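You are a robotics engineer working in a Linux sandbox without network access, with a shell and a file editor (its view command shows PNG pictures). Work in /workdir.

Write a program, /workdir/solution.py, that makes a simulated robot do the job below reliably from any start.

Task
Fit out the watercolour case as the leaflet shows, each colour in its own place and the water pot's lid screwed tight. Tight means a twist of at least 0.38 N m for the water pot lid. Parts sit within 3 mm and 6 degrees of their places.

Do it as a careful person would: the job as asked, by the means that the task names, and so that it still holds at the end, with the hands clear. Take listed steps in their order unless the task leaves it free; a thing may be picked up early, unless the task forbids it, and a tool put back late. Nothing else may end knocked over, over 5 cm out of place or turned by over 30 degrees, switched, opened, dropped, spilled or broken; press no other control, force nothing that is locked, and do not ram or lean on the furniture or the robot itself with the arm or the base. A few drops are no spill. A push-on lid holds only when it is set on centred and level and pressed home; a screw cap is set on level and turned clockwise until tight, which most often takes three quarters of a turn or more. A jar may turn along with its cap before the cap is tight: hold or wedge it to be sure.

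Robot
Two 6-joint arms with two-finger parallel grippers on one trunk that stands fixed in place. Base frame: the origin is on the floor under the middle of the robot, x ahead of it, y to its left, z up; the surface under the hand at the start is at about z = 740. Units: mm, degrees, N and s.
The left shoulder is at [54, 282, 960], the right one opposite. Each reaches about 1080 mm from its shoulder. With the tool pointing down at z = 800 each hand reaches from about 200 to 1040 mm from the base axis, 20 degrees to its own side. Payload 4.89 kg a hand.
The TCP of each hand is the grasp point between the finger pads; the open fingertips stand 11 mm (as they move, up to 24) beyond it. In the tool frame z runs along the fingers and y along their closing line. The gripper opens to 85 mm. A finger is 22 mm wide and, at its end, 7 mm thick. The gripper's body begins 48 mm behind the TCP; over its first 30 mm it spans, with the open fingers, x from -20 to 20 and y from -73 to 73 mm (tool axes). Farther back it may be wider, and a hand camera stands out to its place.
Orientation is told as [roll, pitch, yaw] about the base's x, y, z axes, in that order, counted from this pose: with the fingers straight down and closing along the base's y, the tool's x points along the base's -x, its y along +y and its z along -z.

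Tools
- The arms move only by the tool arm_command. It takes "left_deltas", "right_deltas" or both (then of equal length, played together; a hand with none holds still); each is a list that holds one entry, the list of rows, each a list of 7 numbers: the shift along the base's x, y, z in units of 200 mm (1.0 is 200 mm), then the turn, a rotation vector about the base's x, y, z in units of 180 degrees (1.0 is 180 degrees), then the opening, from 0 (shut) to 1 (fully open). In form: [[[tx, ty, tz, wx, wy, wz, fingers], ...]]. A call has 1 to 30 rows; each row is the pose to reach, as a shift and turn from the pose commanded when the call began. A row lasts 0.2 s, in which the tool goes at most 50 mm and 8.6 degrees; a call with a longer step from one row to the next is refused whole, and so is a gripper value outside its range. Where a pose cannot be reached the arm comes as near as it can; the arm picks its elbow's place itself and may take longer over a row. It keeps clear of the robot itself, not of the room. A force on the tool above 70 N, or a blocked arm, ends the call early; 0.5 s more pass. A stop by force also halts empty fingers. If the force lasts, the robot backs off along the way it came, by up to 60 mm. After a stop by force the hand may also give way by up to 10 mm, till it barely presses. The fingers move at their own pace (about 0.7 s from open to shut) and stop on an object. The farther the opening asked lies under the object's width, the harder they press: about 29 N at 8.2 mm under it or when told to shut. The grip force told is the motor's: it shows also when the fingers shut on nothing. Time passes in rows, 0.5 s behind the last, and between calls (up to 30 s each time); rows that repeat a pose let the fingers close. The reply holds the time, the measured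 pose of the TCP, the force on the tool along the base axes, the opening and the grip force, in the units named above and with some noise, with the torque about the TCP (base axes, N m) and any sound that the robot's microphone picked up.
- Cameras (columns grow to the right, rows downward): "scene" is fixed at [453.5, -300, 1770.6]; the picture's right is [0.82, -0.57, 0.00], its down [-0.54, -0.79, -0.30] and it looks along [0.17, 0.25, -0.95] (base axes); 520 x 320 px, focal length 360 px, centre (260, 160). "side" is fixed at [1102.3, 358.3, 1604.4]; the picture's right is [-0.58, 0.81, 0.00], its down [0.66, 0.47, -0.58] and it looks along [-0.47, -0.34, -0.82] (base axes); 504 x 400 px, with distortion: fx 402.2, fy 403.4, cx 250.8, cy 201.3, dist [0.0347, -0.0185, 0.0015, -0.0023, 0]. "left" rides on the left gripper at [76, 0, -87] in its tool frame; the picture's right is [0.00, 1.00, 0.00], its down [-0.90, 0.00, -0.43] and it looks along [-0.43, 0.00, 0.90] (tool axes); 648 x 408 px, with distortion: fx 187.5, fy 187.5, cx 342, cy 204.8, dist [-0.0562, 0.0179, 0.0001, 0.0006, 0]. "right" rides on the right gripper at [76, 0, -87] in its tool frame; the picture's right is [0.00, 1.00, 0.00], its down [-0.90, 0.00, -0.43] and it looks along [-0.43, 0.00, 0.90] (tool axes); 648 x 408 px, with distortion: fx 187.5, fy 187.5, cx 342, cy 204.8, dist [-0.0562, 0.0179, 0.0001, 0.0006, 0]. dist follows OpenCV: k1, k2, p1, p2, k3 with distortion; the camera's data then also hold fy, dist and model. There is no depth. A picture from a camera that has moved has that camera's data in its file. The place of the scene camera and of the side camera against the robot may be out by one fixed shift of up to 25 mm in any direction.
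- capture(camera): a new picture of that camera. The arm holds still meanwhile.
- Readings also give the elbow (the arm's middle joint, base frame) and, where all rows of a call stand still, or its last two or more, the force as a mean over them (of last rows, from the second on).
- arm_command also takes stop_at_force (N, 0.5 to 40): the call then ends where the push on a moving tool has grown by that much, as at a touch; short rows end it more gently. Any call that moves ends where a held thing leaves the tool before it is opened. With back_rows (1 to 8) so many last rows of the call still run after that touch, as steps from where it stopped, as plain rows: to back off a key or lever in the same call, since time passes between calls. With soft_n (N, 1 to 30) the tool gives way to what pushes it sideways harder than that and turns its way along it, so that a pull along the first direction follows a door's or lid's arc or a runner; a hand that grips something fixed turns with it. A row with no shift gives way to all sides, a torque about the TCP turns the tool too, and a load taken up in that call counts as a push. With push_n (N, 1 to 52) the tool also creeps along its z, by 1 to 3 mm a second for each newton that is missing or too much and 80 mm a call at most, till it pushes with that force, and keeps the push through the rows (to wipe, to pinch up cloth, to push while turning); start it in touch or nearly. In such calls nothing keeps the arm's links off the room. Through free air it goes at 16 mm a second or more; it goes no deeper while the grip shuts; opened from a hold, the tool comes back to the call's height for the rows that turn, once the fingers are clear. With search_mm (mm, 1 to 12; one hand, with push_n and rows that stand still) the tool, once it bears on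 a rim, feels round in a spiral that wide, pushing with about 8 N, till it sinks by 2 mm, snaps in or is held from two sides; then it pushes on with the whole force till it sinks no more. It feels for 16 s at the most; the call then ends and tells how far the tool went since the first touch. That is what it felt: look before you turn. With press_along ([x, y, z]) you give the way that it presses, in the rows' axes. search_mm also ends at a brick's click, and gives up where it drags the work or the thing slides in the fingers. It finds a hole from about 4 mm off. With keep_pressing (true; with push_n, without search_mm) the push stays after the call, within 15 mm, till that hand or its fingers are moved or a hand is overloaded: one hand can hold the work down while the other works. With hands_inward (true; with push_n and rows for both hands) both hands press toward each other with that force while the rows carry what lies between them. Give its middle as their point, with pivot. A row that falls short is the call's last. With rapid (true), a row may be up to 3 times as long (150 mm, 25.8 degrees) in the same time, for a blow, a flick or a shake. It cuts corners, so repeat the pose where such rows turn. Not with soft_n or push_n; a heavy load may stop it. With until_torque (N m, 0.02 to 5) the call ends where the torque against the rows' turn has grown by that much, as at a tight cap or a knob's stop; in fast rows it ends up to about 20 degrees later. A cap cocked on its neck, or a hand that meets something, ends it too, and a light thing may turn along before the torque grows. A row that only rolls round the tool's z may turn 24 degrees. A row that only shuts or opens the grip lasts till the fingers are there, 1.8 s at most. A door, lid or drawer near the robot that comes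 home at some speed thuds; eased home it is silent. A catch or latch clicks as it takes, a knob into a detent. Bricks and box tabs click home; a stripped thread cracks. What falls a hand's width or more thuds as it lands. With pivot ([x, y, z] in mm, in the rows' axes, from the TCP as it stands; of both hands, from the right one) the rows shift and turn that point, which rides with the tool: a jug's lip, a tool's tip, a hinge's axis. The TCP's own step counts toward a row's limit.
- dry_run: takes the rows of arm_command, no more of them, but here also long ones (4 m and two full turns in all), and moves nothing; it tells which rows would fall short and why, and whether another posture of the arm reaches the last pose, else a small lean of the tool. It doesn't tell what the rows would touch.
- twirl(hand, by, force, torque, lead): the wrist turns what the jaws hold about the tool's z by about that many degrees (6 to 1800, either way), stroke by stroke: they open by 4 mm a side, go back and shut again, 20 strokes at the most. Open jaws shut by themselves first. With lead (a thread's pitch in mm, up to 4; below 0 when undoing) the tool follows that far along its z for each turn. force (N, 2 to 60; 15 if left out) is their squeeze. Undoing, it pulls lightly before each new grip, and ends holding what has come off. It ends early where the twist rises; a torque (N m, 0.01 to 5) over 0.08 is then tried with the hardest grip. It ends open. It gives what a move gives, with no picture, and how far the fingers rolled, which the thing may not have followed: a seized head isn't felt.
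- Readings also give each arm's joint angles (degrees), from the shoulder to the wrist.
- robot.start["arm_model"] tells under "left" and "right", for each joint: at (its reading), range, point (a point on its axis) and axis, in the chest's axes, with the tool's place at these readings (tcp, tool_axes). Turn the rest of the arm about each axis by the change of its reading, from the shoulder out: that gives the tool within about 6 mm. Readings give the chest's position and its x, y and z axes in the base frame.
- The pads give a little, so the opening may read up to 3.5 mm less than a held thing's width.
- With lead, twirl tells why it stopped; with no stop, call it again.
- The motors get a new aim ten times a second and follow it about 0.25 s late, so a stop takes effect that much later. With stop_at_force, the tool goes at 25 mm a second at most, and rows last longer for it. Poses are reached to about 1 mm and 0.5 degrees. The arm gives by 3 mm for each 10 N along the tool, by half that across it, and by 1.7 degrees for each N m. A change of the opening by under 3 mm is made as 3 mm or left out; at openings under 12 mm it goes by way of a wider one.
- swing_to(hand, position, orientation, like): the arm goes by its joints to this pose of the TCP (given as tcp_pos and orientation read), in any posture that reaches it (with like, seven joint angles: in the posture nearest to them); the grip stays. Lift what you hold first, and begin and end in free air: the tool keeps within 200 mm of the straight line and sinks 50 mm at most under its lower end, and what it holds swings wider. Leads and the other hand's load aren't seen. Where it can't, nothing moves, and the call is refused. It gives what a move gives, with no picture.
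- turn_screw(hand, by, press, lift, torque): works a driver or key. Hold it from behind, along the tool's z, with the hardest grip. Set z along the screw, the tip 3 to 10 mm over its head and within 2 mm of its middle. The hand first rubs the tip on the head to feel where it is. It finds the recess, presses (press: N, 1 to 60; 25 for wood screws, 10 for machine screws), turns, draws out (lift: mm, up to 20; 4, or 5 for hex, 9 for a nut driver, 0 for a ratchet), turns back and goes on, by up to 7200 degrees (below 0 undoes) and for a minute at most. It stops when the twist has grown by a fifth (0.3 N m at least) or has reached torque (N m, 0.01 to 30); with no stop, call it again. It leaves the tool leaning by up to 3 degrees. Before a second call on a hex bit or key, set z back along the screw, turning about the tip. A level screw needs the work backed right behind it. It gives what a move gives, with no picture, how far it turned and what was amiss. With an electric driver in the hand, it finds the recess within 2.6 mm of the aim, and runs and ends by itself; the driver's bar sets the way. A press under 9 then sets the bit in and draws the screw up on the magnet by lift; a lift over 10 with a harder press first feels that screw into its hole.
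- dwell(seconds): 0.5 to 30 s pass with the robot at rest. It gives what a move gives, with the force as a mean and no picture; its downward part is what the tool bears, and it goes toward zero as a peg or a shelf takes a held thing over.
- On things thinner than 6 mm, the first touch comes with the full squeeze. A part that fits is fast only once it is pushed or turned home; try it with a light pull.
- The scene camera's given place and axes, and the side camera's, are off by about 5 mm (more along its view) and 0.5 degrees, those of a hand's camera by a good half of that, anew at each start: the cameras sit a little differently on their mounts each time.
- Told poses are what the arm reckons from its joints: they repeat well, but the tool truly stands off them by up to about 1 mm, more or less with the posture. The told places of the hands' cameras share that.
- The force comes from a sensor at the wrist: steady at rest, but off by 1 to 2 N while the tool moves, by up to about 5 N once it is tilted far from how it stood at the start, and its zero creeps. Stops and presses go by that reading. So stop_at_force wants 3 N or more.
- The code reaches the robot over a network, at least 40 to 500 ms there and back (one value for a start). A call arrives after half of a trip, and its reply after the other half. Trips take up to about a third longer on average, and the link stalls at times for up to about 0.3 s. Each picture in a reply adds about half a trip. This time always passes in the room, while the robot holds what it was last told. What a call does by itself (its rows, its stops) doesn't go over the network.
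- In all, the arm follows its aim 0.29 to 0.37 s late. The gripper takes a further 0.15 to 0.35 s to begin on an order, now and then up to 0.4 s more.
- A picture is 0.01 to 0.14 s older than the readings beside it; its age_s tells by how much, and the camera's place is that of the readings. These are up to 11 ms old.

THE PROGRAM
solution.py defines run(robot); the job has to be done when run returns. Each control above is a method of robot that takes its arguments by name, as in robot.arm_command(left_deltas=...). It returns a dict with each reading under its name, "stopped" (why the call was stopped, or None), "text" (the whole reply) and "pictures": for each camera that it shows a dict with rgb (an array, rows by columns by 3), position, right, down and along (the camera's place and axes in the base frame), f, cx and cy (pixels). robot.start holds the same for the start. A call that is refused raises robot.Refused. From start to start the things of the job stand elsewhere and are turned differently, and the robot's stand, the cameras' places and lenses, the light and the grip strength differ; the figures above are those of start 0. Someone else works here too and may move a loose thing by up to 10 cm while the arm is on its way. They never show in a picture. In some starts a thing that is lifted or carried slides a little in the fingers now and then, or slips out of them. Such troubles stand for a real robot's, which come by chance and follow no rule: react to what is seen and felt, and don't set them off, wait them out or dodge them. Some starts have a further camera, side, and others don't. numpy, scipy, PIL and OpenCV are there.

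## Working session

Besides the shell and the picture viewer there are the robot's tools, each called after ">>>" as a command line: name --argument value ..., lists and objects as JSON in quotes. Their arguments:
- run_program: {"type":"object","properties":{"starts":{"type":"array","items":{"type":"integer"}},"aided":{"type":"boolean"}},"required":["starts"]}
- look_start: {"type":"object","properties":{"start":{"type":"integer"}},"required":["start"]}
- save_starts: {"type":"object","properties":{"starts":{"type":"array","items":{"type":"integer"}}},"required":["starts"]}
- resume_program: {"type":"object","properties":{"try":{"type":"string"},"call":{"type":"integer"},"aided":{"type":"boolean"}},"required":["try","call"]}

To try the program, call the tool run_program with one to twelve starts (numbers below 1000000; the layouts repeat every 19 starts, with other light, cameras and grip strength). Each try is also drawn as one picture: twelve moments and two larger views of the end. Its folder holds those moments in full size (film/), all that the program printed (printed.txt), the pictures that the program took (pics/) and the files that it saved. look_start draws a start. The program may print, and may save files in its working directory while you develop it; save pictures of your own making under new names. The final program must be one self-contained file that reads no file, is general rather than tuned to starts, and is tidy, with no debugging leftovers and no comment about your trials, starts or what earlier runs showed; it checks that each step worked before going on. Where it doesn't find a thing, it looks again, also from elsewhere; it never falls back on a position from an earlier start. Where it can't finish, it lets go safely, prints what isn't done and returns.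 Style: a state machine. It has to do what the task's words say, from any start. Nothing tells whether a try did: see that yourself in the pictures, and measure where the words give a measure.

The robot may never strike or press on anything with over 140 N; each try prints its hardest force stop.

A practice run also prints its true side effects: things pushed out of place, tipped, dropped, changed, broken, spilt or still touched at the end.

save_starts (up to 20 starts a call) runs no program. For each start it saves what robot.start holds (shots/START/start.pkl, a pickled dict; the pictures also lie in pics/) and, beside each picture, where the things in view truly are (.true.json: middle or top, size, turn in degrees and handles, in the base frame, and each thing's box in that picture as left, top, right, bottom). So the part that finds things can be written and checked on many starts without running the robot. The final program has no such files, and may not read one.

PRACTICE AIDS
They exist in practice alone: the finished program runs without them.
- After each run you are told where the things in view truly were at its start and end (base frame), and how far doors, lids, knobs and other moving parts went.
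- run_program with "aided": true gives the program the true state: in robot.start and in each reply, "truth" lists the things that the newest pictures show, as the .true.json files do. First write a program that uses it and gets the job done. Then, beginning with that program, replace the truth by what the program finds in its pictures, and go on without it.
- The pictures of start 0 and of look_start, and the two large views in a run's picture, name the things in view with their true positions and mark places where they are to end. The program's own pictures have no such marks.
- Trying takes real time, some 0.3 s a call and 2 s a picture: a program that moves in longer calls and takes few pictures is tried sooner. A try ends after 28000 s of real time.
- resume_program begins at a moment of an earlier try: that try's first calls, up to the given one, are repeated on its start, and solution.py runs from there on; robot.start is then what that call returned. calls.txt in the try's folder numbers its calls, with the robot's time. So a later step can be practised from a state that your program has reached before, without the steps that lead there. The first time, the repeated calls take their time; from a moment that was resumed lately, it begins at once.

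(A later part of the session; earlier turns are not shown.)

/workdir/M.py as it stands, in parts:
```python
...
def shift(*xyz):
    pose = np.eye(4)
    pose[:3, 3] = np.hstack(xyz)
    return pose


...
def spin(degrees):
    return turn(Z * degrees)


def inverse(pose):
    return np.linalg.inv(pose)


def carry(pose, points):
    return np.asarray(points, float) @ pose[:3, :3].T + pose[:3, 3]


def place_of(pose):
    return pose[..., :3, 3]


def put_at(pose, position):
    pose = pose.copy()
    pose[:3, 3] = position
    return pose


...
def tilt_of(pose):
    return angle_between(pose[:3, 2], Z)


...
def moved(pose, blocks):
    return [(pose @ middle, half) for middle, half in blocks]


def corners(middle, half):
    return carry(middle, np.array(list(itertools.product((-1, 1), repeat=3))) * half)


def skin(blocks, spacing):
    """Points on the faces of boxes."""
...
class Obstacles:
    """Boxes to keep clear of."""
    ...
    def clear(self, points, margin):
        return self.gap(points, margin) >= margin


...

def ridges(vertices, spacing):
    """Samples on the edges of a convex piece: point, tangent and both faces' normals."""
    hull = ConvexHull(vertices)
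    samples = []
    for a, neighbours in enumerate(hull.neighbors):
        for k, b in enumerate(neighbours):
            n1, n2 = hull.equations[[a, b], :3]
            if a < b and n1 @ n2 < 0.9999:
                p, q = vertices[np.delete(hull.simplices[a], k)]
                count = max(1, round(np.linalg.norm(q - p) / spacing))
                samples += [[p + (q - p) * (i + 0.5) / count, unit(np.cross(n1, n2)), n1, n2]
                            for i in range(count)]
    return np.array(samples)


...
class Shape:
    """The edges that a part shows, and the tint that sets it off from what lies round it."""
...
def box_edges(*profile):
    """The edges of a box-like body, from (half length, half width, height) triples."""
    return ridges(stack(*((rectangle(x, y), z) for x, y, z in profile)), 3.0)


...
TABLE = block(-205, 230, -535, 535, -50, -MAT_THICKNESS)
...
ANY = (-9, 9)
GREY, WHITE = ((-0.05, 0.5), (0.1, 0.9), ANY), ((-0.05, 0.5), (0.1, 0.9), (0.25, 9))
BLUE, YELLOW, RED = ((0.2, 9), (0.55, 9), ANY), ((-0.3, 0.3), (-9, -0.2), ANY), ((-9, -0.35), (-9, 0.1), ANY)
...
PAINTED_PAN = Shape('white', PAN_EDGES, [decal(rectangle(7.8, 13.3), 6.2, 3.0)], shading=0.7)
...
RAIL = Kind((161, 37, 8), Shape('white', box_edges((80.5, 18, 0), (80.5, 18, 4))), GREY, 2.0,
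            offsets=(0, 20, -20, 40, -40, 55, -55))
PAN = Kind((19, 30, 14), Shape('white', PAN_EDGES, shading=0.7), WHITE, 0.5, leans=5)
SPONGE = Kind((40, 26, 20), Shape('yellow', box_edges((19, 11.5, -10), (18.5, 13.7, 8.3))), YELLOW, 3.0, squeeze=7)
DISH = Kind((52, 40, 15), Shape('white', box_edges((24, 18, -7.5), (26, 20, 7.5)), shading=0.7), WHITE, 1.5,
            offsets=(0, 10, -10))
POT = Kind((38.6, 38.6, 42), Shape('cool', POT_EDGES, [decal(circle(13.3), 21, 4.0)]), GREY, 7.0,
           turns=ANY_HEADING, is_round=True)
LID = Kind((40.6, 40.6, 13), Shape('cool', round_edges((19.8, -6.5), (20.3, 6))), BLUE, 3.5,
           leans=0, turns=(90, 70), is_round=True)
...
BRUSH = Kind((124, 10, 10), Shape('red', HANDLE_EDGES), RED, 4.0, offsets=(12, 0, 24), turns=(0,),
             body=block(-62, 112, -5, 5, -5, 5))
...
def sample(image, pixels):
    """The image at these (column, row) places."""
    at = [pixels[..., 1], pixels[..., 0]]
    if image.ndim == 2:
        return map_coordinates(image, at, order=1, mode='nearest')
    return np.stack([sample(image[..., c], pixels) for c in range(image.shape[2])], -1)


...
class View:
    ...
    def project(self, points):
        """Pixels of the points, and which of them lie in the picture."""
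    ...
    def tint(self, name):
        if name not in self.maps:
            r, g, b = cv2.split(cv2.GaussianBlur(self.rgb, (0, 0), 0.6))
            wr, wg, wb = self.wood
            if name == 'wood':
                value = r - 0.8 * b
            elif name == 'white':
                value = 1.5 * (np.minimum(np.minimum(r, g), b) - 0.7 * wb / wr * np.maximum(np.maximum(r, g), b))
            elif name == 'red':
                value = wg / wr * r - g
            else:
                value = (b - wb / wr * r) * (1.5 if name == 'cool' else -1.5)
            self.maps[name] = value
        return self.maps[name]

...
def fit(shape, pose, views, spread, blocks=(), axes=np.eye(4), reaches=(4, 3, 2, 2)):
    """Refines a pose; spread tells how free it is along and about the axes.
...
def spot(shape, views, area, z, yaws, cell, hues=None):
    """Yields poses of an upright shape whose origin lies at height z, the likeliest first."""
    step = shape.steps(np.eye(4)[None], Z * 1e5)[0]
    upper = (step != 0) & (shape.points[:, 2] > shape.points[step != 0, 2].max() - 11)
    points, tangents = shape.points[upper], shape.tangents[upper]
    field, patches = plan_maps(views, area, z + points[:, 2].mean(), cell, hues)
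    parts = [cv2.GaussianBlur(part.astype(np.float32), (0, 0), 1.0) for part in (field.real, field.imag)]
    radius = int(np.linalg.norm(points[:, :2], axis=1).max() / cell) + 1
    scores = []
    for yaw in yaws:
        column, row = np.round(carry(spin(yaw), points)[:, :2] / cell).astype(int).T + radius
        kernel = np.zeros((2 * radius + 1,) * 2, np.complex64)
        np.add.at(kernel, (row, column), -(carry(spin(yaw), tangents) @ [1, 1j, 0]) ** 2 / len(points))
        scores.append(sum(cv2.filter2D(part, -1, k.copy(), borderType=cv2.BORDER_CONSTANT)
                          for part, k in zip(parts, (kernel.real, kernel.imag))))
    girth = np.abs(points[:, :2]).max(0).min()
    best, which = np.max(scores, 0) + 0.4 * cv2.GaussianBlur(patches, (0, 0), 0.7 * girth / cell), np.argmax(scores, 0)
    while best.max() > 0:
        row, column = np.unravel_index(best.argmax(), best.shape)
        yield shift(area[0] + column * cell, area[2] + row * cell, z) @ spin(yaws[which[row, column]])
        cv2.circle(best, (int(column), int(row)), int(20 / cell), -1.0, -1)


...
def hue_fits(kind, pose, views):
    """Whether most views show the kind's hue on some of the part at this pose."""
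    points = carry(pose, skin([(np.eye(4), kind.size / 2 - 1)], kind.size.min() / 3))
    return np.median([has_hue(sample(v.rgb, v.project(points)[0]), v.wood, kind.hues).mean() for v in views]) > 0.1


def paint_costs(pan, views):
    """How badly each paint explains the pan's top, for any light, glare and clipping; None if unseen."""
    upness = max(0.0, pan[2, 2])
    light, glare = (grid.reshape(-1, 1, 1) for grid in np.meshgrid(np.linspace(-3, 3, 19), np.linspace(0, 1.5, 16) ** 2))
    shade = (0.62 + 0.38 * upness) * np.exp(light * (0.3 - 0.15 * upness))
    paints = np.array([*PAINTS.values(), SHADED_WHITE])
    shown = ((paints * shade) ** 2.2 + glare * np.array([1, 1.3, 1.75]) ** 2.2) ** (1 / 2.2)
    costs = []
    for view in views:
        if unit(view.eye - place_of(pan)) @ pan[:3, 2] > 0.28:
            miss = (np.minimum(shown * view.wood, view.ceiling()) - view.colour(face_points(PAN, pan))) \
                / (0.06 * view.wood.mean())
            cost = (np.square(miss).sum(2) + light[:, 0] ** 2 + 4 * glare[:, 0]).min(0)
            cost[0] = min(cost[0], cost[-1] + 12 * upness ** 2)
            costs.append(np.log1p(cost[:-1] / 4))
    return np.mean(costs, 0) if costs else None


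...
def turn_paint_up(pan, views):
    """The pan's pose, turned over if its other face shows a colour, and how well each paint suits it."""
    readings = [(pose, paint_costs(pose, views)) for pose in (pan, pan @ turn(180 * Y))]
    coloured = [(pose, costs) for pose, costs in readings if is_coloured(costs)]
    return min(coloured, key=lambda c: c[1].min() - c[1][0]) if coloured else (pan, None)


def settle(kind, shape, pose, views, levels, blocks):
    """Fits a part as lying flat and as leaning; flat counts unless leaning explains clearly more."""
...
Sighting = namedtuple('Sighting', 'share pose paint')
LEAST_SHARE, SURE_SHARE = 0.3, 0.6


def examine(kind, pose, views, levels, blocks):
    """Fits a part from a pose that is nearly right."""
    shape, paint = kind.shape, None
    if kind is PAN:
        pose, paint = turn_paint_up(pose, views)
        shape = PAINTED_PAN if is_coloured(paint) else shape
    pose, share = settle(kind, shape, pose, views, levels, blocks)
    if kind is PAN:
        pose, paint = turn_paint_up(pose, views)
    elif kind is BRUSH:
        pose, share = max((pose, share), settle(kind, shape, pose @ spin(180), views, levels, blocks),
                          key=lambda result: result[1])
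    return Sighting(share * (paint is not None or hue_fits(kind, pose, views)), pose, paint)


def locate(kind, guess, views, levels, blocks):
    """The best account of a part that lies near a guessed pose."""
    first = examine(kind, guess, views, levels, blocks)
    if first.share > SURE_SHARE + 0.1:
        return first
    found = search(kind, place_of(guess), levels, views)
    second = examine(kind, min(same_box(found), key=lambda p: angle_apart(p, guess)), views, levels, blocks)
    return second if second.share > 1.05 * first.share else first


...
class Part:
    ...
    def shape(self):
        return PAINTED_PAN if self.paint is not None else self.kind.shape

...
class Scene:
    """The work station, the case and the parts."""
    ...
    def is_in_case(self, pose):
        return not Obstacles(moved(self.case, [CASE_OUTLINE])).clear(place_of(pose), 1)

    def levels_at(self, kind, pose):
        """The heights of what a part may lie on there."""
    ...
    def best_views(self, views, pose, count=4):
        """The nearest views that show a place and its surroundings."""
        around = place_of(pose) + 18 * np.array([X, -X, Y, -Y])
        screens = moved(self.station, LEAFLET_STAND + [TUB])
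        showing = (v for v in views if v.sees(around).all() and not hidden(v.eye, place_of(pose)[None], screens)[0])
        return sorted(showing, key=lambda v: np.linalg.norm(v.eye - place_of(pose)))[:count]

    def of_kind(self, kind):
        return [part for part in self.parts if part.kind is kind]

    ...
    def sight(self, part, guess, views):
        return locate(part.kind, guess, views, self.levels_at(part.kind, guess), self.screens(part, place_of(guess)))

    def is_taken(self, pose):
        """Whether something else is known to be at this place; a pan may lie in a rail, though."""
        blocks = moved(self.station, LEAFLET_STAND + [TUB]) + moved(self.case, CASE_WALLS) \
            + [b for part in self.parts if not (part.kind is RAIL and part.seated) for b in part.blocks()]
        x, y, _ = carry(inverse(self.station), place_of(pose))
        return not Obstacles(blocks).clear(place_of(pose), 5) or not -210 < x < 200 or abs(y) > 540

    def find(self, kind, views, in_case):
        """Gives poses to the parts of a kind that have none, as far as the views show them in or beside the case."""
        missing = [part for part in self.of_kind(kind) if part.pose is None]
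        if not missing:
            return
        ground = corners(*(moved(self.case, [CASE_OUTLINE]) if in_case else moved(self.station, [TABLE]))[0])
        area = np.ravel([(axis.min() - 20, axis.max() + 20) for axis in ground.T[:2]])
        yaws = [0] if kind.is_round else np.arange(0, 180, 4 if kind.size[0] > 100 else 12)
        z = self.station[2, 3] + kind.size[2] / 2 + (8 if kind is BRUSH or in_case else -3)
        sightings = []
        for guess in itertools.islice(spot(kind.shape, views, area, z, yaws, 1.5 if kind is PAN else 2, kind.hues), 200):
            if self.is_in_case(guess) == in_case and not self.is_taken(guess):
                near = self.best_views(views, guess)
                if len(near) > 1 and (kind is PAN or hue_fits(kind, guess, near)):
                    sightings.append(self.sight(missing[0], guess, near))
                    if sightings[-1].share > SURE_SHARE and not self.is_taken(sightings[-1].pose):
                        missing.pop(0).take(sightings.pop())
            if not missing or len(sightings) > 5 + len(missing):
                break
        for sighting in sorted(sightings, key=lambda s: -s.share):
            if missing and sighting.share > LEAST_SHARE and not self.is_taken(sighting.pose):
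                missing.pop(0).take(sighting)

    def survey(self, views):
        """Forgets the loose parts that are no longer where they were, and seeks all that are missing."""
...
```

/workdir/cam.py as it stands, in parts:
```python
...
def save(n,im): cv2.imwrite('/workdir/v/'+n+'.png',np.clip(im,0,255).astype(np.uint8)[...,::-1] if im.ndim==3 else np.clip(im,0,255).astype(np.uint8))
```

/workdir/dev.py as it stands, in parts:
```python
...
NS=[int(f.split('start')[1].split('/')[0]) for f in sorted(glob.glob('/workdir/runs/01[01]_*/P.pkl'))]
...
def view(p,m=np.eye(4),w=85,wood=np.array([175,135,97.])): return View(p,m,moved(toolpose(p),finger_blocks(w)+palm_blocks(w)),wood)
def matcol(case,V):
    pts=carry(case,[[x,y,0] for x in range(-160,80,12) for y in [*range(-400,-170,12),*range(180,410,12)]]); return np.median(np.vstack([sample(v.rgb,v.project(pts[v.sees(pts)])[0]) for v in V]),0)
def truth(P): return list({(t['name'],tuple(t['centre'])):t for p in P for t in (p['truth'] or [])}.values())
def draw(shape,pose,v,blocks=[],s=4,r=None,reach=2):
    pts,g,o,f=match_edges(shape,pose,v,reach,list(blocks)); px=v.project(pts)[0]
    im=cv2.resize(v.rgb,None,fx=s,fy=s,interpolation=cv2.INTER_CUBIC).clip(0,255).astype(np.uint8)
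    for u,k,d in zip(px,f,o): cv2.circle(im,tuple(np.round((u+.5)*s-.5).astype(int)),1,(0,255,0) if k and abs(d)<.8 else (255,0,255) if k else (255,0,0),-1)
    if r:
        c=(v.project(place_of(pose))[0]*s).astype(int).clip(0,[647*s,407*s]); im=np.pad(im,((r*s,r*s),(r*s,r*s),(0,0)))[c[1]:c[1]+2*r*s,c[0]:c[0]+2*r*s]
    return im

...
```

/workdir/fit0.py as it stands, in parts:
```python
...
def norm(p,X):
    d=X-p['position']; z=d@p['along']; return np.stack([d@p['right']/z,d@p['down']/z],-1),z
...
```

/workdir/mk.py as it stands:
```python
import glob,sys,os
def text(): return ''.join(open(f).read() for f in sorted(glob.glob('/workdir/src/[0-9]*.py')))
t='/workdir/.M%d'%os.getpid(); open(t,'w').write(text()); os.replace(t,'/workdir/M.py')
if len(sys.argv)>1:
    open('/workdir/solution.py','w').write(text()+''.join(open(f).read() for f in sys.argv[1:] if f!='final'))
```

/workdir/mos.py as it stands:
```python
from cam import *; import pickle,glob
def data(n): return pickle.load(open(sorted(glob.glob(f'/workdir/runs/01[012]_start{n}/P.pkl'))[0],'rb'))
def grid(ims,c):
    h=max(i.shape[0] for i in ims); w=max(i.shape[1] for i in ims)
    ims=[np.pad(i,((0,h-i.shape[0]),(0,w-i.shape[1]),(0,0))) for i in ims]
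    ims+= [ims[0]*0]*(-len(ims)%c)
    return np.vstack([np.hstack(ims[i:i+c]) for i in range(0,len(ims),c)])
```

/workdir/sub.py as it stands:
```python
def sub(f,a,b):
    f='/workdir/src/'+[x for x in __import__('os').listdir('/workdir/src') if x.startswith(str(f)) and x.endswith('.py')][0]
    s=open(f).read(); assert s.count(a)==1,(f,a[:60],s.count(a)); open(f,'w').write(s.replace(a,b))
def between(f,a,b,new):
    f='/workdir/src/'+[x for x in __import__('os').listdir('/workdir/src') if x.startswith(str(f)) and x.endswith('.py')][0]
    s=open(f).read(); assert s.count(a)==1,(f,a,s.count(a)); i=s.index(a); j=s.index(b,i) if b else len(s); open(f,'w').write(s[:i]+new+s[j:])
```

View /workdir/v/a.png

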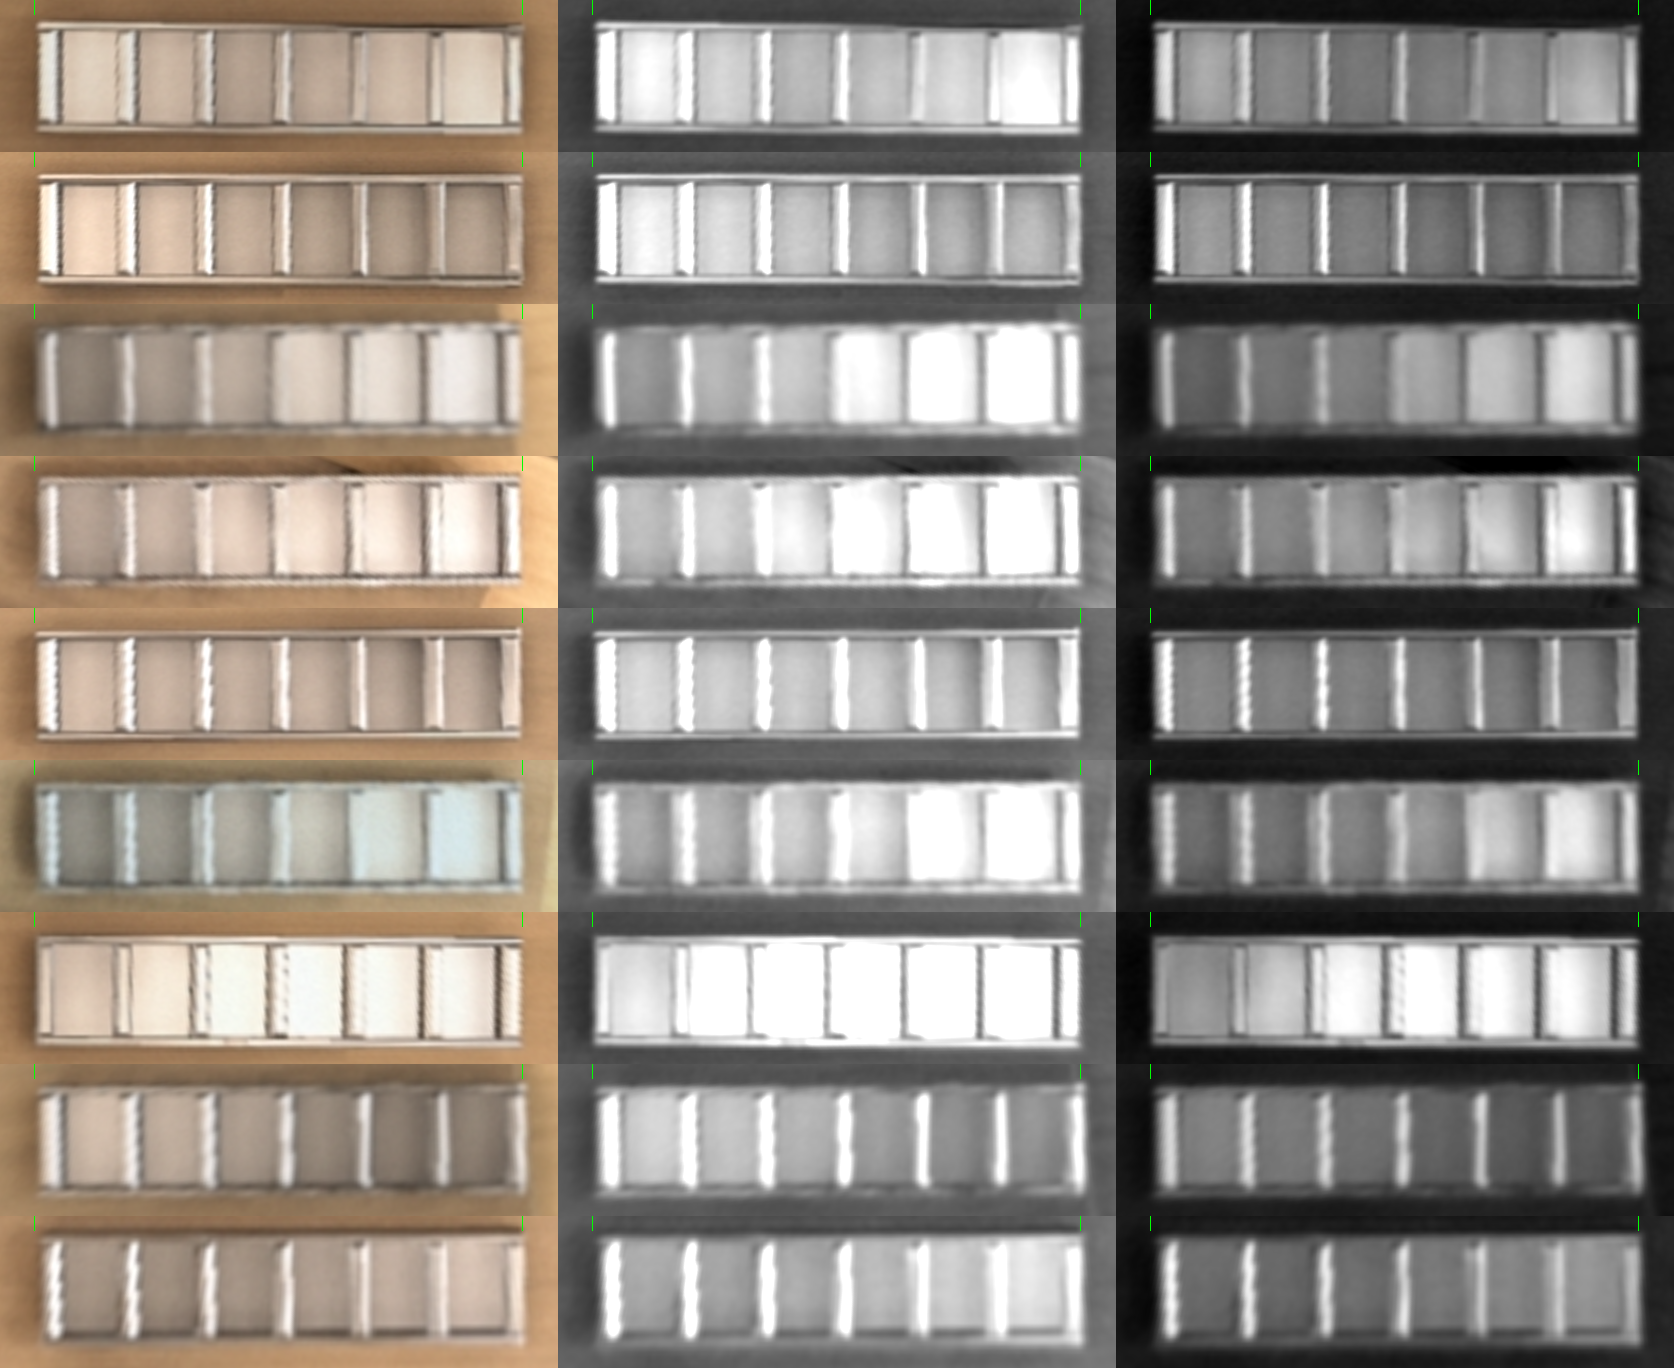

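```bash
cd /workdir && export OMP_NUM_THREADS=1; (python t_survey.py "NS[8:]" b > o2.txt &  python t_survey.py "NS[:8]"; wait; cat o2.txt)
```

```text
1 6s: (sponge s0.70 [ 111. -350.    7.] t19 y-27) | low [(0.56, 'teal pan'), (0.62, 'orange pan')]
14 8s: [red pan/red s0.55 e[ 0.3  0.  -1. ] tilt 10/180 blank] MISSING pink pan [brown pan/green s0.39 e[ 208.7 -208.5   10.8] tilt 90/0] [black pan/green s0.36 e[ 177.6 -204.9   19.2] tilt 9/0] | low [(0.45, 'green pan'), (0.46, 'yellow pan')]
17 6s: | low [(0.5, 'orange pan'), (0.5, 'yellow pan')]
3 7s: [red pan/beige s0.53 e[ 1.3 -0.1 -0.7] tilt 51/56] [beige pan/blue s0.38 e[ 10.8 -77.9  16.8] tilt 122/0] [brown pan/orange s0.30 e[ 42.2 -56.5   8.3] tilt 0/0] | low [(0.63, 'white pan'), (0.69, 'back rail')]
19 8s: [red pan/orange s0.44 e[  47.6 -239.9   10.5] tilt 103/0] [green pan/orange s0.32 e[ 49.7 -50.1   8.3] tilt 0/0] [black pan/orange s0.44 e[  13.9 -234.3    3.2] tilt 16/0] [dish/china s0.62 e[-2.8 -1.1  0.8] tilt 0/0] | low [(0.59, 'front rail'), (0.6, 'teal pan')]
21 7s: [back rail/pan s0.65 e[ 1.4 -2.2  0.3] tilt 0/0] | low [(0.51, 'beige pan'), (0.59, 'dish')]
23 7s: [front rail/pan s0.74 e[-0.4 -3.5  0.3] tilt 0/0] [orange pan/orange s0.34 e[ -6.8 -94.   11.7] tilt 79/0] [red pan/red s0.42 e[ 300.8 -517.1    9. ] tilt 57/90 blank] [beige pan/orange s0.41 e[  86.9 -286.    10.8] tilt 90/0] [brown pan/black s0.65 e[-0.  -0.8  0.3] tilt 0/0] [black pan/red s0.42 e[ 228.6 -172.8   11. ] tilt 17/90] (water pot s0.73 [   6. -451.   15.] t15 y0) | low [(0.58, 'green pan'), (0.59, 'pink pan')]
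24 8s: [teal pan/teal s0.33 e[ 294.3 -337.6    3. ] tilt 60/23 blank] [green pan/teal s0.33 e[ 226.4 -154.5   17.8] tilt 20/23] [brown pan/teal s0.37 e[ 255.6 -160.6   14.8] tilt 90/23] [black pan/teal s0.32 e[ 238.5 -186.     4.8] tilt 18/23] | low [(0.55, 'red pan'), (0.56, 'yellow pan')]
25 6s: [orange pan/beige s0.55 e[-1.3  0.9  0.3] tilt 0/0] [beige pan/blue s0.51 e[ 225.4 -209.1   -9.7] tilt 93/0] (lid s0.69 [ 121. -300.    2.] t21 y53) | low [(0.63, 'red pan'), (0.66, 'dish')]
26 6s: (lid s0.71 [ 117. -346.    2.] t9 y3) | low [(0.55, 'white pan'), (0.59, 'beige pan')]
27 9s: [orange pan/orange s0.41 e[-44.7 -50.3  17.3] tilt 75/0] [red pan/orange s0.36 e[ 106.7 -653.3   -2. ] tilt 5/0 blank] [beige pan/orange s0.39 e[ -12.2 -242.5   10.8] tilt 90/0] [brown pan/yellow s0.38 e[ 118.1 -136.     8.3] tilt 55/0] [black pan/orange s0.39 e[ -43.  -237.     4.3] tilt 8/0] (sponge s0.39 [ 106. -289.   11.] t24 y110) (lid s0.50 [ 129. -360.    3.] t21 y46) | low [(0.52, 'yellow pan'), (0.58, 'dish')]
28 9s: [orange pan/beige s0.57 e[ 0.5 -0.2  0.3] tilt 0/0] [beige pan/black s0.48 e[1.  0.1 0.8] tilt 89/90] [brown pan/purple s0.40 e[  52.8 -279.5   10.8] tilt 90/0] [black pan/blue s0.35 e[ 193.5 -191.     9.4] tilt 10/0] | low [(0.43, 'pink pan'), (0.51, 'sponge')]
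29 6s: [orange pan/black s0.33 e[ 259.7 -371.    -1.2] tilt 54/0 blank] | low [(0.62, 'dish'), (0.65, 'brown pan')]
32 8s: [front rail/pan s0.70 e[-17.4  -3.7   1.6] tilt 3/0] [orange pan/beige s0.36 e[  31.4 -402.6    0.4] tilt 60/0 blank] [black pan/beige s0.32 e[ -0.7 -48.2   8.3] tilt 0/0] (sponge s0.80 [ 120. -373.    7.] t27 y108) | low [(0.63, 'red pan'), (0.64, 'beige pan')]
33 9s: [orange pan/beige s0.51 e[ 0.1 -1.1  0.3] tilt 0/0] [red pan/green s0.35 e[ 122.  -173.7   13.1] tilt 73/0] [teal pan/green s0.43 e[ 252.1 -390.5   -6.2] tilt 55/0 blank] [beige pan/green s0.32 e[ 217.8 -274.6   11.9] tilt 38/0] [brown pan/green s0.35 e[ 208.4 -209.8   13.8] tilt 90/0] [black pan/green s0.41 e[ 173.4 -209.4    5.1] tilt 9/0] | low [(0.44, 'green pan'), (0.46, 'pink pan')]
36 7s: [yellow pan/green s0.38 e[  44.9 -245.8   10.8] tilt 90/0] MISSING red pan MISSING brown pan [black pan/green s0.36 e[  14.3 -242.    18.7] tilt 13/0] | low [(0.38, 'white pan'), (0.45, 'orange pan')]
```

```bash
cd /workdir && export OMP_NUM_THREADS=1; cat > t_stat.py <<'E'
from dev import *
import M,sys
M.hue_fits=lambda *a:True
cal=pickle.load(open('cal.pkl','rb')); out=[]
for n in eval(sys.argv[1]):
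    P=data(n)['P']; T=truth(P); V=[]
    for h in('left','right'):
        case,m=cal[n,h]; W=[view(p,m) for p in P if p['hand']==h and p['tag'] in('survey','cal')]; w=matcol(case,W[:5])
        for v in W: v.wood=w
        V+=W
    S=Scene(put_at(case,[*case[:2,3],749.3]))
    for k in (RAIL,BRUSH,POT,LID,DISH,SPONGE): S.find(k,V,False)
    table = corners(*moved(S.station, [TABLE])[0]); area=np.ravel([(axis.min() - 20, axis.max() + 20) for axis in table.T[:2]]); k=0; C=np.array([t['centre'] for t in T if 'paint' in t['name']]); pan=S.of_kind(PAN)[0]; seen=set()
    for rank,g in enumerate(itertools.islice(spot(PAN.shape,V,area,753,np.arange(0,180,12),1.5,(ANY,)*3),250)):
        near=[] if S.is_taken(g) else S.best_views(V,g)
        if len(near)<2: continue
        d=np.linalg.norm(C-place_of(g),axis=1)
        if d.min()<30 and d.argmin() in seen: continue
        if d.min()>30 and k>25: continue
        s=S.sight(pan,g,near); d=np.linalg.norm(C-place_of(s.pose),axis=1); ok=d.min()<5
        if ok: seen.add(d.argmin())
        else: k+=1
        pts=carry(s.pose,skin([(np.eye(4),PAN.size/2-1)],3))
        lv=np.median([np.percentile(sample(v.tint('white'),v.project(pts)[0]),[50,75,90])/v.wood[2] for v in near],0)
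        out.append((n,rank,ok,d.min(),S.is_in_case(g),s.share,*lv,s.paint is not None,S.is_taken(s.pose)))
    print(n,len(seen),flush=True)
pickle.dump(out,open(sys.argv[2],'wb'))
E
python t_stat.py "NS[:8]" st1.pkl & python t_stat.py "NS[8:]" st2.pkl; wait
python - <<'E'
import pickle,numpy as np
np.set_printoptions(precision=2,suppress=True,linewidth=160)
A=np.array(pickle.load(open('/workdir/st1.pkl','rb'))+pickle.load(open('/workdir/st2.pkl','rb')),float)
T=A[A[:,2]==1]; F=A[(A[:,2]==0)&(A[:,10]==0)]
for c,nm in((1,'rank'),(5,'share'),(6,'p50'),(7,'p75'),(8,'p90')): print(nm,np.percentile(T[:,c],[0,2,10,50,90,100]),np.percentile(F[:,c],[10,50,90,98,100]))
print(T[np.argsort(T[:,7])[:6]]); print(T[np.argsort(T[:,5])[:6]]); G=F[F[:,7]>.8]; print(G[np.argsort(-G[:,5])[:25]])
E
```

```text
1 12
25 12
26 12
14 12
27 12
17 12
3 12
28 11
19 12
29 12
21 12
32 12
23 11
33 12
24 12
36 12
rank [  0.    0.    1.    7.   43.1 229. ] [29. 46. 74. 83. 92.]
share [0.38 0.45 0.53 0.66 0.76 0.89] [0.17 0.25 0.38 0.45 0.54]
p50 [-0.06  0.11  0.24  0.56  1.29  1.76] [0.23 0.5  0.68 0.76 1.2 ]
p75 [0.49 0.57 0.65 0.94 1.61 1.97] [0.42 0.56 0.74 0.87 1.41]
p90 [0.65 0.76 0.88 1.15 1.64 1.98] [0.5  0.6  0.78 0.92 1.57]
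[[27.    9.    1.    1.12  0.    0.64  0.24  0.49  0.67  1.    0.  ]
 [17.    5.    1.    1.06  0.    0.5   0.1   0.51  0.65  1.    0.  ]
 [29.   91.    1.    0.71  0.    0.7  -0.05  0.51  0.91  1.    0.  ]
 [26.    8.    1.    0.88  0.    0.65  0.17  0.56  0.89  1.    0.  ]
 [21.    7.    1.    1.55  0.    0.77  0.23  0.57  0.7   1.    0.  ]
 [28.   21.    1.    0.91  0.    0.57  0.31  0.57  0.88  1.    0.  ]]
[[36.    7.    1.    1.46  0.    0.38  1.36  1.45  1.48  1.    0.  ]
 [33.    5.    1.    0.82  0.    0.44  0.51  1.02  1.11  1.    0.  ]
 [14.    5.    1.    0.95  0.    0.45  0.6   0.93  1.01  1.    0.  ]
 [36.   28.    1.    1.    0.    0.45  0.15  0.61  0.77  1.    0.  ]
 [36.    5.    1.    1.37  0.    0.45  0.01  0.58  0.84  1.    0.  ]
 [33.   13.    1.    2.    0.    0.46  1.73  1.76  1.77  0.    0.  ]]
[[ 28.    52.     0.     5.99   0.     0.44   1.2    1.41   1.5    0.     0.  ]
 [ 33.    31.     0.   284.78   1.     0.39   0.72   0.87   0.9    1.     0.  ]
 [ 33.    29.     0.   253.84   1.     0.33   0.76   0.8    0.82   1.     0.  ]
 [ 36.    37.     0.   293.9    1.     0.28   0.75   0.82   0.84   1.     0.  ]
 [ 26.    34.     0.   325.02   1.     0.24   0.74   0.81   0.83   1.     0.  ]
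 [ 14.    72.     0.   600.18   0.     0.2    0.74   1.15   1.39   1.     0.  ]
 [ 21.    39.     0.   266.89   1.     0.19   0.73   0.82   0.84   1.     0.  ]
 [ 33.    56.     0.   584.54   0.     0.19   1.14   1.34   1.57   1.     0.  ]
 [ 19.    73.     0.   296.87   1.     0.18   0.76   0.8    0.82   1.     0.  ]
 [ 33.    32.     0.   623.6    0.     0.17   0.94   0.96   0.99   1.     0.  ]
 [ 33.    77.     0.   271.34   1.     0.17   0.87   0.94   0.96   1.     0.  ]
 [ 26.    75.     0.   336.52   1.     0.13   0.83   0.88   0.9    1.     0.  ]
 [ 36.    41.     0.   643.72   0.     0.08   0.82   0.87   0.95   1.     0.  ]]
```

```bash
cd /workdir && export OMP_NUM_THREADS=1; python - <<'E'
from sub import *
sub(3,"def ridges(vertices, spacing):","def ridges(vertices, spacing, most=80):")
sub(3,'''                count = max(1, round(np.linalg.norm(q - p) / spacing))
                samples += [[p +''','''                count = np.clip(round(np.linalg.norm(q - p) / spacing), 1, most)
                samples += [[p +''')
sub(3,"for x, y, z in profile)), 3.0)","for x, y, z in profile)), 3.0, 18)")
sub(3,'GREY, WHITE =','ANY_HUE = (ANY, ANY, ANY)\nGREY, WHITE =')
sub(3,'WHITE, 0.5','ANY_HUE, 0.5')
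between(5,'def examine','def locate','''def examine(kind, pose, views, levels, blocks):
    """Fits a part from a pose that is nearly right."""
    if kind is PAN:
        pose, paint = turn_paint_up(pose, views)
        pose, share = settle(kind, PAN.shape if paint is None else PAINTED_PAN, pose, views, levels, blocks)
        return Sighting(share * shows_white(pose, views), *turn_paint_up(pose, views))
    starts = [pose @ spin(yaw) for yaw in ((0, 180) if kind is BRUSH else (0,))]
    if kind.size[0] > 100:
        starts = [start @ shift(along * X) for start in starts for along in (0, 8, -8, 17, -17, 26, -26)]
        starts = [max((fit(kind.shape, start, views, [4, 3, 1, 0.1, 0.1, 3], blocks, reaches=(4, 2)) for start in starts),
                      key=lambda result: result[1])[0]]
    pose, share = settle(kind, kind.shape, starts[0], views, levels, blocks)
    return Sighting(share * hue_fits(kind, pose, views), pose, None)


''')
sub(5,'def paint_costs','''def shows_white(pan, views):
    """Whether there is a white rim or wall at this pose."""
    points = carry(pan, skin([(np.eye(4), PAN.size / 2 - 1)], 3))
    return np.median([np.percentile(sample(v.tint('white'), v.project(points)[0]), 90) / v.wood[2] for v in views]) > 0.58


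def paint_costs''')
sub(5,'LEAST_SHARE, SURE_SHARE = 0.3, 0.6','LEAST_SHARE, SURE_SHARE = 0.35, 0.55')
sub(5,'SURE_SHARE + 0.1','SURE_SHARE + 0.15')
sub(6,', kind.hues), 200)',', kind.hues), 400)')
sub(6,"len(sightings) > 5 + len(missing)","sum(s.share < LEAST_SHARE for s in sightings) > 10")
sub(6,"sighting.share > LEAST_SHARE and not","sighting.share > LEAST_SHARE + 0.12 * in_case and not")
E
(python t_survey.py "NS[8:]" b > o2.txt &  python t_survey.py "NS[:8]"; wait; cat o2.txt)
```

```text
1 6s: (sponge s0.70 [ 111. -350.    7.] t19 y-27) | low [(0.56, 'orange pan'), (0.58, 'front rail')]
14 9s: [red pan/red s0.55 e[ 0.3  0.  -1. ] tilt 10/180 blank] | low [(0.45, 'green pan'), (0.46, 'yellow pan')]
17 7s: | low [(0.5, 'orange pan'), (0.5, 'yellow pan')]
3 7s: | low [(0.53, 'beige pan'), (0.62, 'back rail')]
19 6s: [front rail/pan s0.60 e[-2.  -0.4 -4.4] tilt 1/0] [dish/china s0.62 e[-2.8 -1.1  0.8] tilt 0/0] | low [(0.6, 'teal pan'), (0.61, 'yellow pan')]
21 7s: [back rail/pan s0.59 e[ 1.4 -2.2  0.3] tilt 0/0] | low [(0.51, 'beige pan'), (0.59, 'dish')]
23 8s: [front rail/pan s0.64 e[-0.4 -3.5  0.3] tilt 0/0] MISSING beige pan (water pot s0.73 [   6. -451.   15.] t15 y0) | low [(0.58, 'white pan'), (0.61, 'pink pan')]
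24 6s: [black pan/teal s0.39 e[ -21.6 -371.3    0.2] tilt 76/23 blank] | low [(0.55, 'white pan'), (0.56, 'yellow pan')]
25 8s: (lid s0.69 [ 121. -300.    2.] t21 y53) | low [(0.55, 'beige pan'), (0.61, 'front rail')]
26 7s: (lid s0.71 [ 117. -346.    2.] t9 y3) | low [(0.55, 'white pan'), (0.59, 'beige pan')]
27 9s: [beige pan/yellow s0.37 e[ -70.  -526.4    0.7] tilt 74/0 blank] (sponge s0.39 [ 106. -289.   11.] t24 y110) (lid s0.54 [ 130. -361.    1.] t21 y-79) | low [(0.52, 'yellow pan'), (0.58, 'dish')]
28 11s: [beige pan/black s0.48 e[1.  0.1 0.8] tilt 90/90] MISSING black pan (sponge s0.53 [  62. -197.   15.] t81 y178) | low [(0.43, 'pink pan'), (0.54, 'dish')]
29 6s: | low [(0.62, 'dish'), (0.64, 'front rail')]
32 6s: [back rail/pan s0.55 e[-2.4 -0.7  0.3] tilt 0/0] (sponge s0.80 [ 120. -373.    7.] t27 y108) | low [(0.62, 'front rail'), (0.63, 'red pan')]
33 7s: [pink pan/pink s0.62 e[ 1.3 -2.6  0.3] tilt 0/0] | low [(0.44, 'green pan'), (0.46, 'red pan')]
36 7s: | low [(0.38, 'white pan'), (0.45, 'orange pan')]
```

```bash
cd /workdir && export OMP_NUM_THREADS=1; cat > t0.py <<'E'
from dev import *
cal=pickle.load(open('cal.pkl','rb')); ims=[]
for n in (23,24,27,28):
    P=data(n)['P']; T=truth(P); V=[]
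    for h in('left','right'):
        case,m=cal[n,h]; W=[view(p,m) for p in P if p['hand']==h and p['tag'] in('survey','cal')]; w=matcol(case,W[:5])
        for v in W: v.wood=w
        V+=W
    S=Scene(put_at(case,[*case[:2,3],749.3])); S.survey(V)
    for t in T:
        if 'paint' in t['name'] and min(np.linalg.norm(t['centre']-place_of(p.pose)) for p in S.parts if p.pose is not None)>5:
            g=shift(t['centre']); near=S.best_views(V,g); s=S.sight(S.of_kind(PAN)[0],g,near)
            print(n,t['name'],t['tilt'],(np.array(t['centre'])-place_of(case)).round(),len(near),s.share,place_of(s.pose)-t['centre'],tilt_of(s.pose),S.is_taken(s.pose),S.levels_at(PAN,g))
            ims+=[draw(PAN.shape if s.paint is None else PAINTED_PAN,s.pose,v,r=32,s=3) for v in (near*4)[:4]]
    if n>26:
        p=S.of_kind(SPONGE)[0]; ims+=[draw(p.shape(),p.pose,v,r=32,s=3) for v in (S.best_views(V,p.pose)*4)[:4]]
save('a',grid(ims,8))
E
python t0.py
```

```text
23 beige paint pan 0 [-57. 467.  -2.] 4 0.6516335234031585 [ 0.42 -1.44  0.3 ] 0.00012834464329800207 False [740.3]
24 beige paint pan 0 [ 24. 507.  -3.] 4 0.6086161650410166 [-0.09 -1.3   0.3 ] 0.00012676454347926078 False [740.3]
27 beige paint pan 0 [-171.  447.   -2.] 2 0.7533336131892724 [-0.54 -0.23  0.3 ] 0.00012470357112910594 False [740.3]
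28 beige paint pan 0 [-15. 317.   6.] 4 0.5736937078463452 [ 0.5 -0.2  0.3] 0.00011502837553119197 False [749.3]
```

View /workdir/v/a.png

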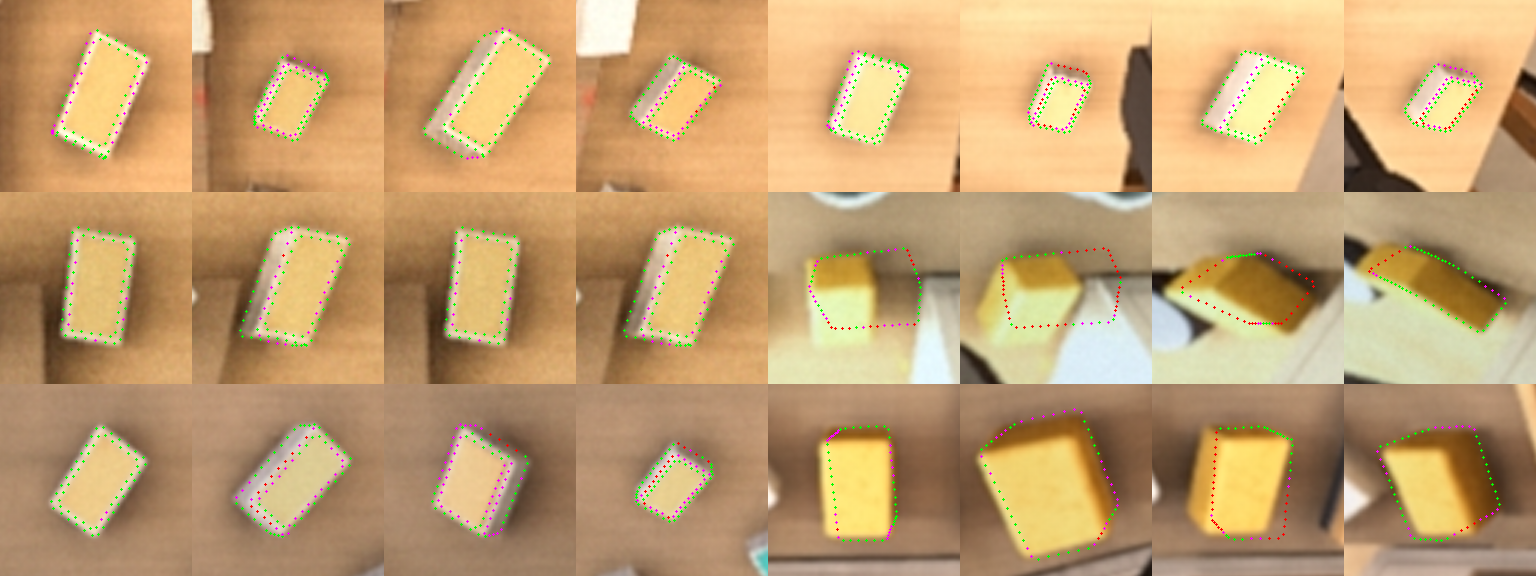

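```bash
cd /workdir && export OMP_NUM_THREADS=1; python - <<'E'
from sub import *
sub(4,"+ 0.4 * cv2.GaussianBlur(patches","+ 0.25 * cv2.GaussianBlur(patches")
sub(6,"for s in sightings) > 10","for s in sightings) > 15")
E
cat > s12.py <<'E'
from dev import *
import M
cal=pickle.load(open('cal.pkl','rb')); D=[]
for n in NS:
    if n in(1,27,32): continue
    P=data(n)['P']; case,m=cal[n,'right']; c=place_of(case); Sc=Scene(case)
    V=[view(p,m) for p in P if p['hand']=='right' and p['tag'] in('survey','cal')]; w=matcol(case,V[:5])
    for v in V:
        v.wood=w; r,g,b=cv2.split(cv2.GaussianBlur(v.rgb,(0,0),.6)); wr,wg,wb=w
        v.maps['y2']=(wb/wr*r-b)/(r+60)*350; v.maps['y3']=(wb/wg*g-b)*1.5; v.maps['y4']=(wb/wg*g-b)/(g+60)*300
    g=next(g for g in spot(SPONGE.shape,V,(c[0]-100,c[0]+120,c[1]-420,c[1]-170),759,np.arange(0,180,6),2,YELLOW)); D.append((g,Sc.best_views(V,g,4)))
sp=[5,5,.001,.001,.001,4]
for t in('yellow','y2','y3','y4'):
    mk=lambda p:Shape(t,box_edges(p[:3],p[3:])); p=np.array([20,13,-10,20,13,9.])
    DD=[(fit(mk(p),q,W,sp,reaches=(6,4,2))[0],W) for q,W in D]
    ev=lambda p:np.array([fit(mk(p),q,W,sp,reaches=(2.5,2))[1] for q,W in DD])
    b=b0=ev(p).mean()
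    for st in(1,1,.5,.3):
        for i in range(6):
            for s in(1,-1):
                q=p.copy(); q[i]+=s*st; e=ev(q).mean()
                if e>b+.002: b,p=e,q; break
    print(t,p,'%.2f->%.2f'%(b0,b),ev(p),flush=True)
E
python s12.py
```

```text
yellow [ 19.   11.5 -10.   18.5  14.    8.5] 0.58->0.66 [0.49 0.75 0.73 0.67 0.67 0.72 0.62 0.71 0.73 0.53 0.7  0.62 0.7 ]
y2 [ 19.5  11.7 -10.5  20.   14.    9. ] 0.57->0.64 [0.51 0.67 0.63 0.68 0.68 0.71 0.63 0.65 0.71 0.49 0.63 0.64 0.66]
y3 [19.  12.  -9.  19.  12.7  9. ] 0.55->0.72 [0.64 0.72 0.81 0.66 0.79 0.74 0.68 0.75 0.78 0.64 0.75 0.63 0.82]
y4 [ 18.5  11.5 -11.5  20.   14.    9. ] 0.58->0.67 [0.61 0.72 0.69 0.72 0.72 0.73 0.71 0.58 0.71 0.54 0.65 0.66 0.71]
```

```bash
cd /workdir && export OMP_NUM_THREADS=1; python - <<'E'
from sub import *
sub(4,'''            else:
                value = (b - wb / wr * r) * (1.5 if name == 'cool' else -1.5)
''','''            elif name == 'yellow':
                value = 1.5 * (wb / wg * g - b)
            else:
                value = 1.5 * (b - wb / wr * r)
''')
sub(3,"box_edges((19, 11.5, -10), (18.5, 13.7, 8.3))","box_edges((19, 12, -9), (19, 12.7, 9))")
E
(python t_survey.py "NS[8:]" b > o2.txt &  python t_survey.py "NS[:8]"; wait; cat o2.txt)
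```

```text
1 6s: (sponge s0.88 [ 110. -349.    7.] t19 y-26) | low [(0.56, 'orange pan'), (0.58, 'front rail')]
14 8s: [red pan/blue s0.47 e[ 112.7 -219.5   -1.4] tilt 60/0 blank] [green pan/red s0.55 e[ 0.3  0.  -1. ] tilt 10/180 blank] | low [(0.46, 'yellow pan'), (0.49, 'beige pan')]
17 8s: | low [(0.5, 'orange pan'), (0.5, 'yellow pan')]
3 8s: | low [(0.53, 'beige pan'), (0.62, 'back rail')]
19 6s: [front rail/pan s0.60 e[-2.  -0.4 -4.4] tilt 1/0] [dish/china s0.62 e[-2.8 -1.1  0.8] tilt 0/0] | low [(0.6, 'teal pan'), (0.61, 'yellow pan')]
21 7s: [back rail/pan s0.59 e[ 1.4 -2.2  0.3] tilt 0/0] | low [(0.51, 'beige pan'), (0.59, 'dish')]
23 9s: [front rail/pan s0.64 e[-0.4 -3.5  0.3] tilt 0/0] MISSING beige pan (water pot s0.73 [   6. -451.   15.] t15 y0) | low [(0.58, 'white pan'), (0.61, 'pink pan')]
24 6s: | low [(0.55, 'white pan'), (0.56, 'yellow pan')]
25 8s: (lid s0.69 [ 121. -300.    2.] t21 y53) | low [(0.55, 'beige pan'), (0.61, 'front rail')]
26 8s: (lid s0.71 [ 117. -346.    2.] t9 y3) | low [(0.55, 'white pan'), (0.59, 'beige pan')]
27 9s: (sponge s0.60 [ 114. -298.    7.] t19 y6) (lid s0.54 [ 130. -361.    1.] t21 y-79) | low [(0.52, 'yellow pan'), (0.58, 'dish')]
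28 9s: [pink pan/purple s0.48 e[  83.  -184.7   -6.2] tilt 90/0] [black pan/purple s0.53 e[  88.2 -334.8   -1.3] tilt 56/0 blank] | low [(0.54, 'dish'), (0.54, 'red pan')]
29 6s: | low [(0.62, 'dish'), (0.64, 'front rail')]
32 6s: [back rail/pan s0.55 e[-2.4 -0.7  0.3] tilt 0/0] (sponge s0.84 [ 120. -373.    6.] t26 y109) | low [(0.62, 'front rail'), (0.63, 'red pan')]
33 8s: [red pan/blue s0.45 e[ 106.7 -210.1   -6.2] tilt 90/0] [pink pan/pink s0.62 e[ 1.3 -2.6  0.3] tilt 0/0] | low [(0.46, 'green pan'), (0.5, 'white pan')]
36 8s: | low [(0.38, 'white pan'), (0.45, 'orange pan')]
```

```bash
cd /workdir && export OMP_NUM_THREADS=1; python - <<'E'
from sub import *
sub(6,"        x, y, _ = carry(inverse(self.station), place_of(pose))\n        return not Obstacles(blocks).clear(place_of(pose), 5) or not -210 < x < 200 or abs(y) > 540\n",
"""        x, y, _ = carry(inverse(self.station), place_of(pose))
        on_table = -210 < x < (200 if abs(y) > 160 else 90) and abs(y) < 540
        return not (on_table and Obstacles(blocks).clear(place_of(pose), 5))
""")
E
cat > t0.py <<'E'
from dev import *
import M
cal=pickle.load(open('cal.pkl','rb')); ims=[]
for n in (23,):
    P=data(n)['P']; T=truth(P); V=[]
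    for h in('left','right'):
        case,m=cal[n,h]; W=[view(p,m) for p in P if p['hand']==h and p['tag'] in('survey','cal')]; w=matcol(case,W[:5])
        for v in W: v.wood=w
        V+=W
    S=Scene(put_at(case,[*case[:2,3],749.3])); o=S.sight
    def sight(part,g,near):
        s=o(part,g,near)
        if part.kind is PAN: print((place_of(g)-place_of(case)).round(),(place_of(s.pose)-place_of(case)).round(),round(s.share,2))
        return s
    S.sight=sight; S.survey(V)
E
python t0.py | head -36
```

```text
[-95. 424.   4.] [-96. 422.   7.] 0.58
[-148.  185.    4.] [-148.  185.    7.] 0.67
[-131.  310.    4.] [-131.  310.    7.] 0.65
[-92. 344.   4.] [-91. 344.   7.] 0.77
[-89. 250.   4.] [-88. 250.   7.] 0.75
[ 58. 275.   4.] [ 57. 275.   7.] 0.64
[-113.  484.    4.] [-113.  484.   -2.] 0.61
[-16. 230.   4.] [-17. 229.   7.] 0.69
[  5. 454.   4.] [  6. 455.  -2.] 0.7
[-167.  247.    4.] [-167.  248.    7.] 0.62
[-194.  116.    4.] [-196.  117.    1.] 0.63
[157. 188.   4.] [157. 186.  -2.] 0.0
[-211. -488.    4.] [-210. -487.    5.] 0.18
[ 112. -479.    4.] [ 109. -477.   -7.] 0.26
[-211. -386.    4.] [-213. -386.    5.] 0.17
[-209. -164.    4.] [-212. -163.    1.] 0.17
[-209. -283.    4.] [-213. -283.    5.] 0.24
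[-211. -460.    4.] [-210. -461.    4.] 0.19
[-209. -197.    4.] [-213. -198.    1.] 0.21
[-211. -302.    4.] [-213. -301.    5.] 0.21
[-211. -365.    4.] [-212. -366.    6.] 0.16
[-211. -407.    4.] [-213. -408.    5.] 0.18
[-211. -338.    4.] [-214. -331.    1.] 0.19
[-211. -434.    4.] [-209. -433.    4.] 0.19
[-211. -263.    4.] [-212. -263.    5.] 0.18
[ 113. -416.    4.] [ 115. -413.   -2.] 0.24
[-211. -509.    4.] [-212. -511.   10.] 0.19
[ 39. -53.  15.] [ 39. -52.  15.] 0.0
[ -68. -133.   15.] [ -66. -133.   15.] 0.13
[ 69. -56.  15.] [ 70. -56.  12.] 0.0
[  69. -116.   15.] [  71. -116.   18.] 0.0
[  42. -112.   15.] [  41. -111.   15.] 0.0
[-17. -13.  15.] [-18. -12.  15.] 0.29
[ 40. -13.  15.] [ 41. -15.  18.] 0.0
[-21. -98.  15.] [ -21. -103.   17.] 0.22
[ 72. 131.  15.] [ 74. 134.  15.] 0.0
```

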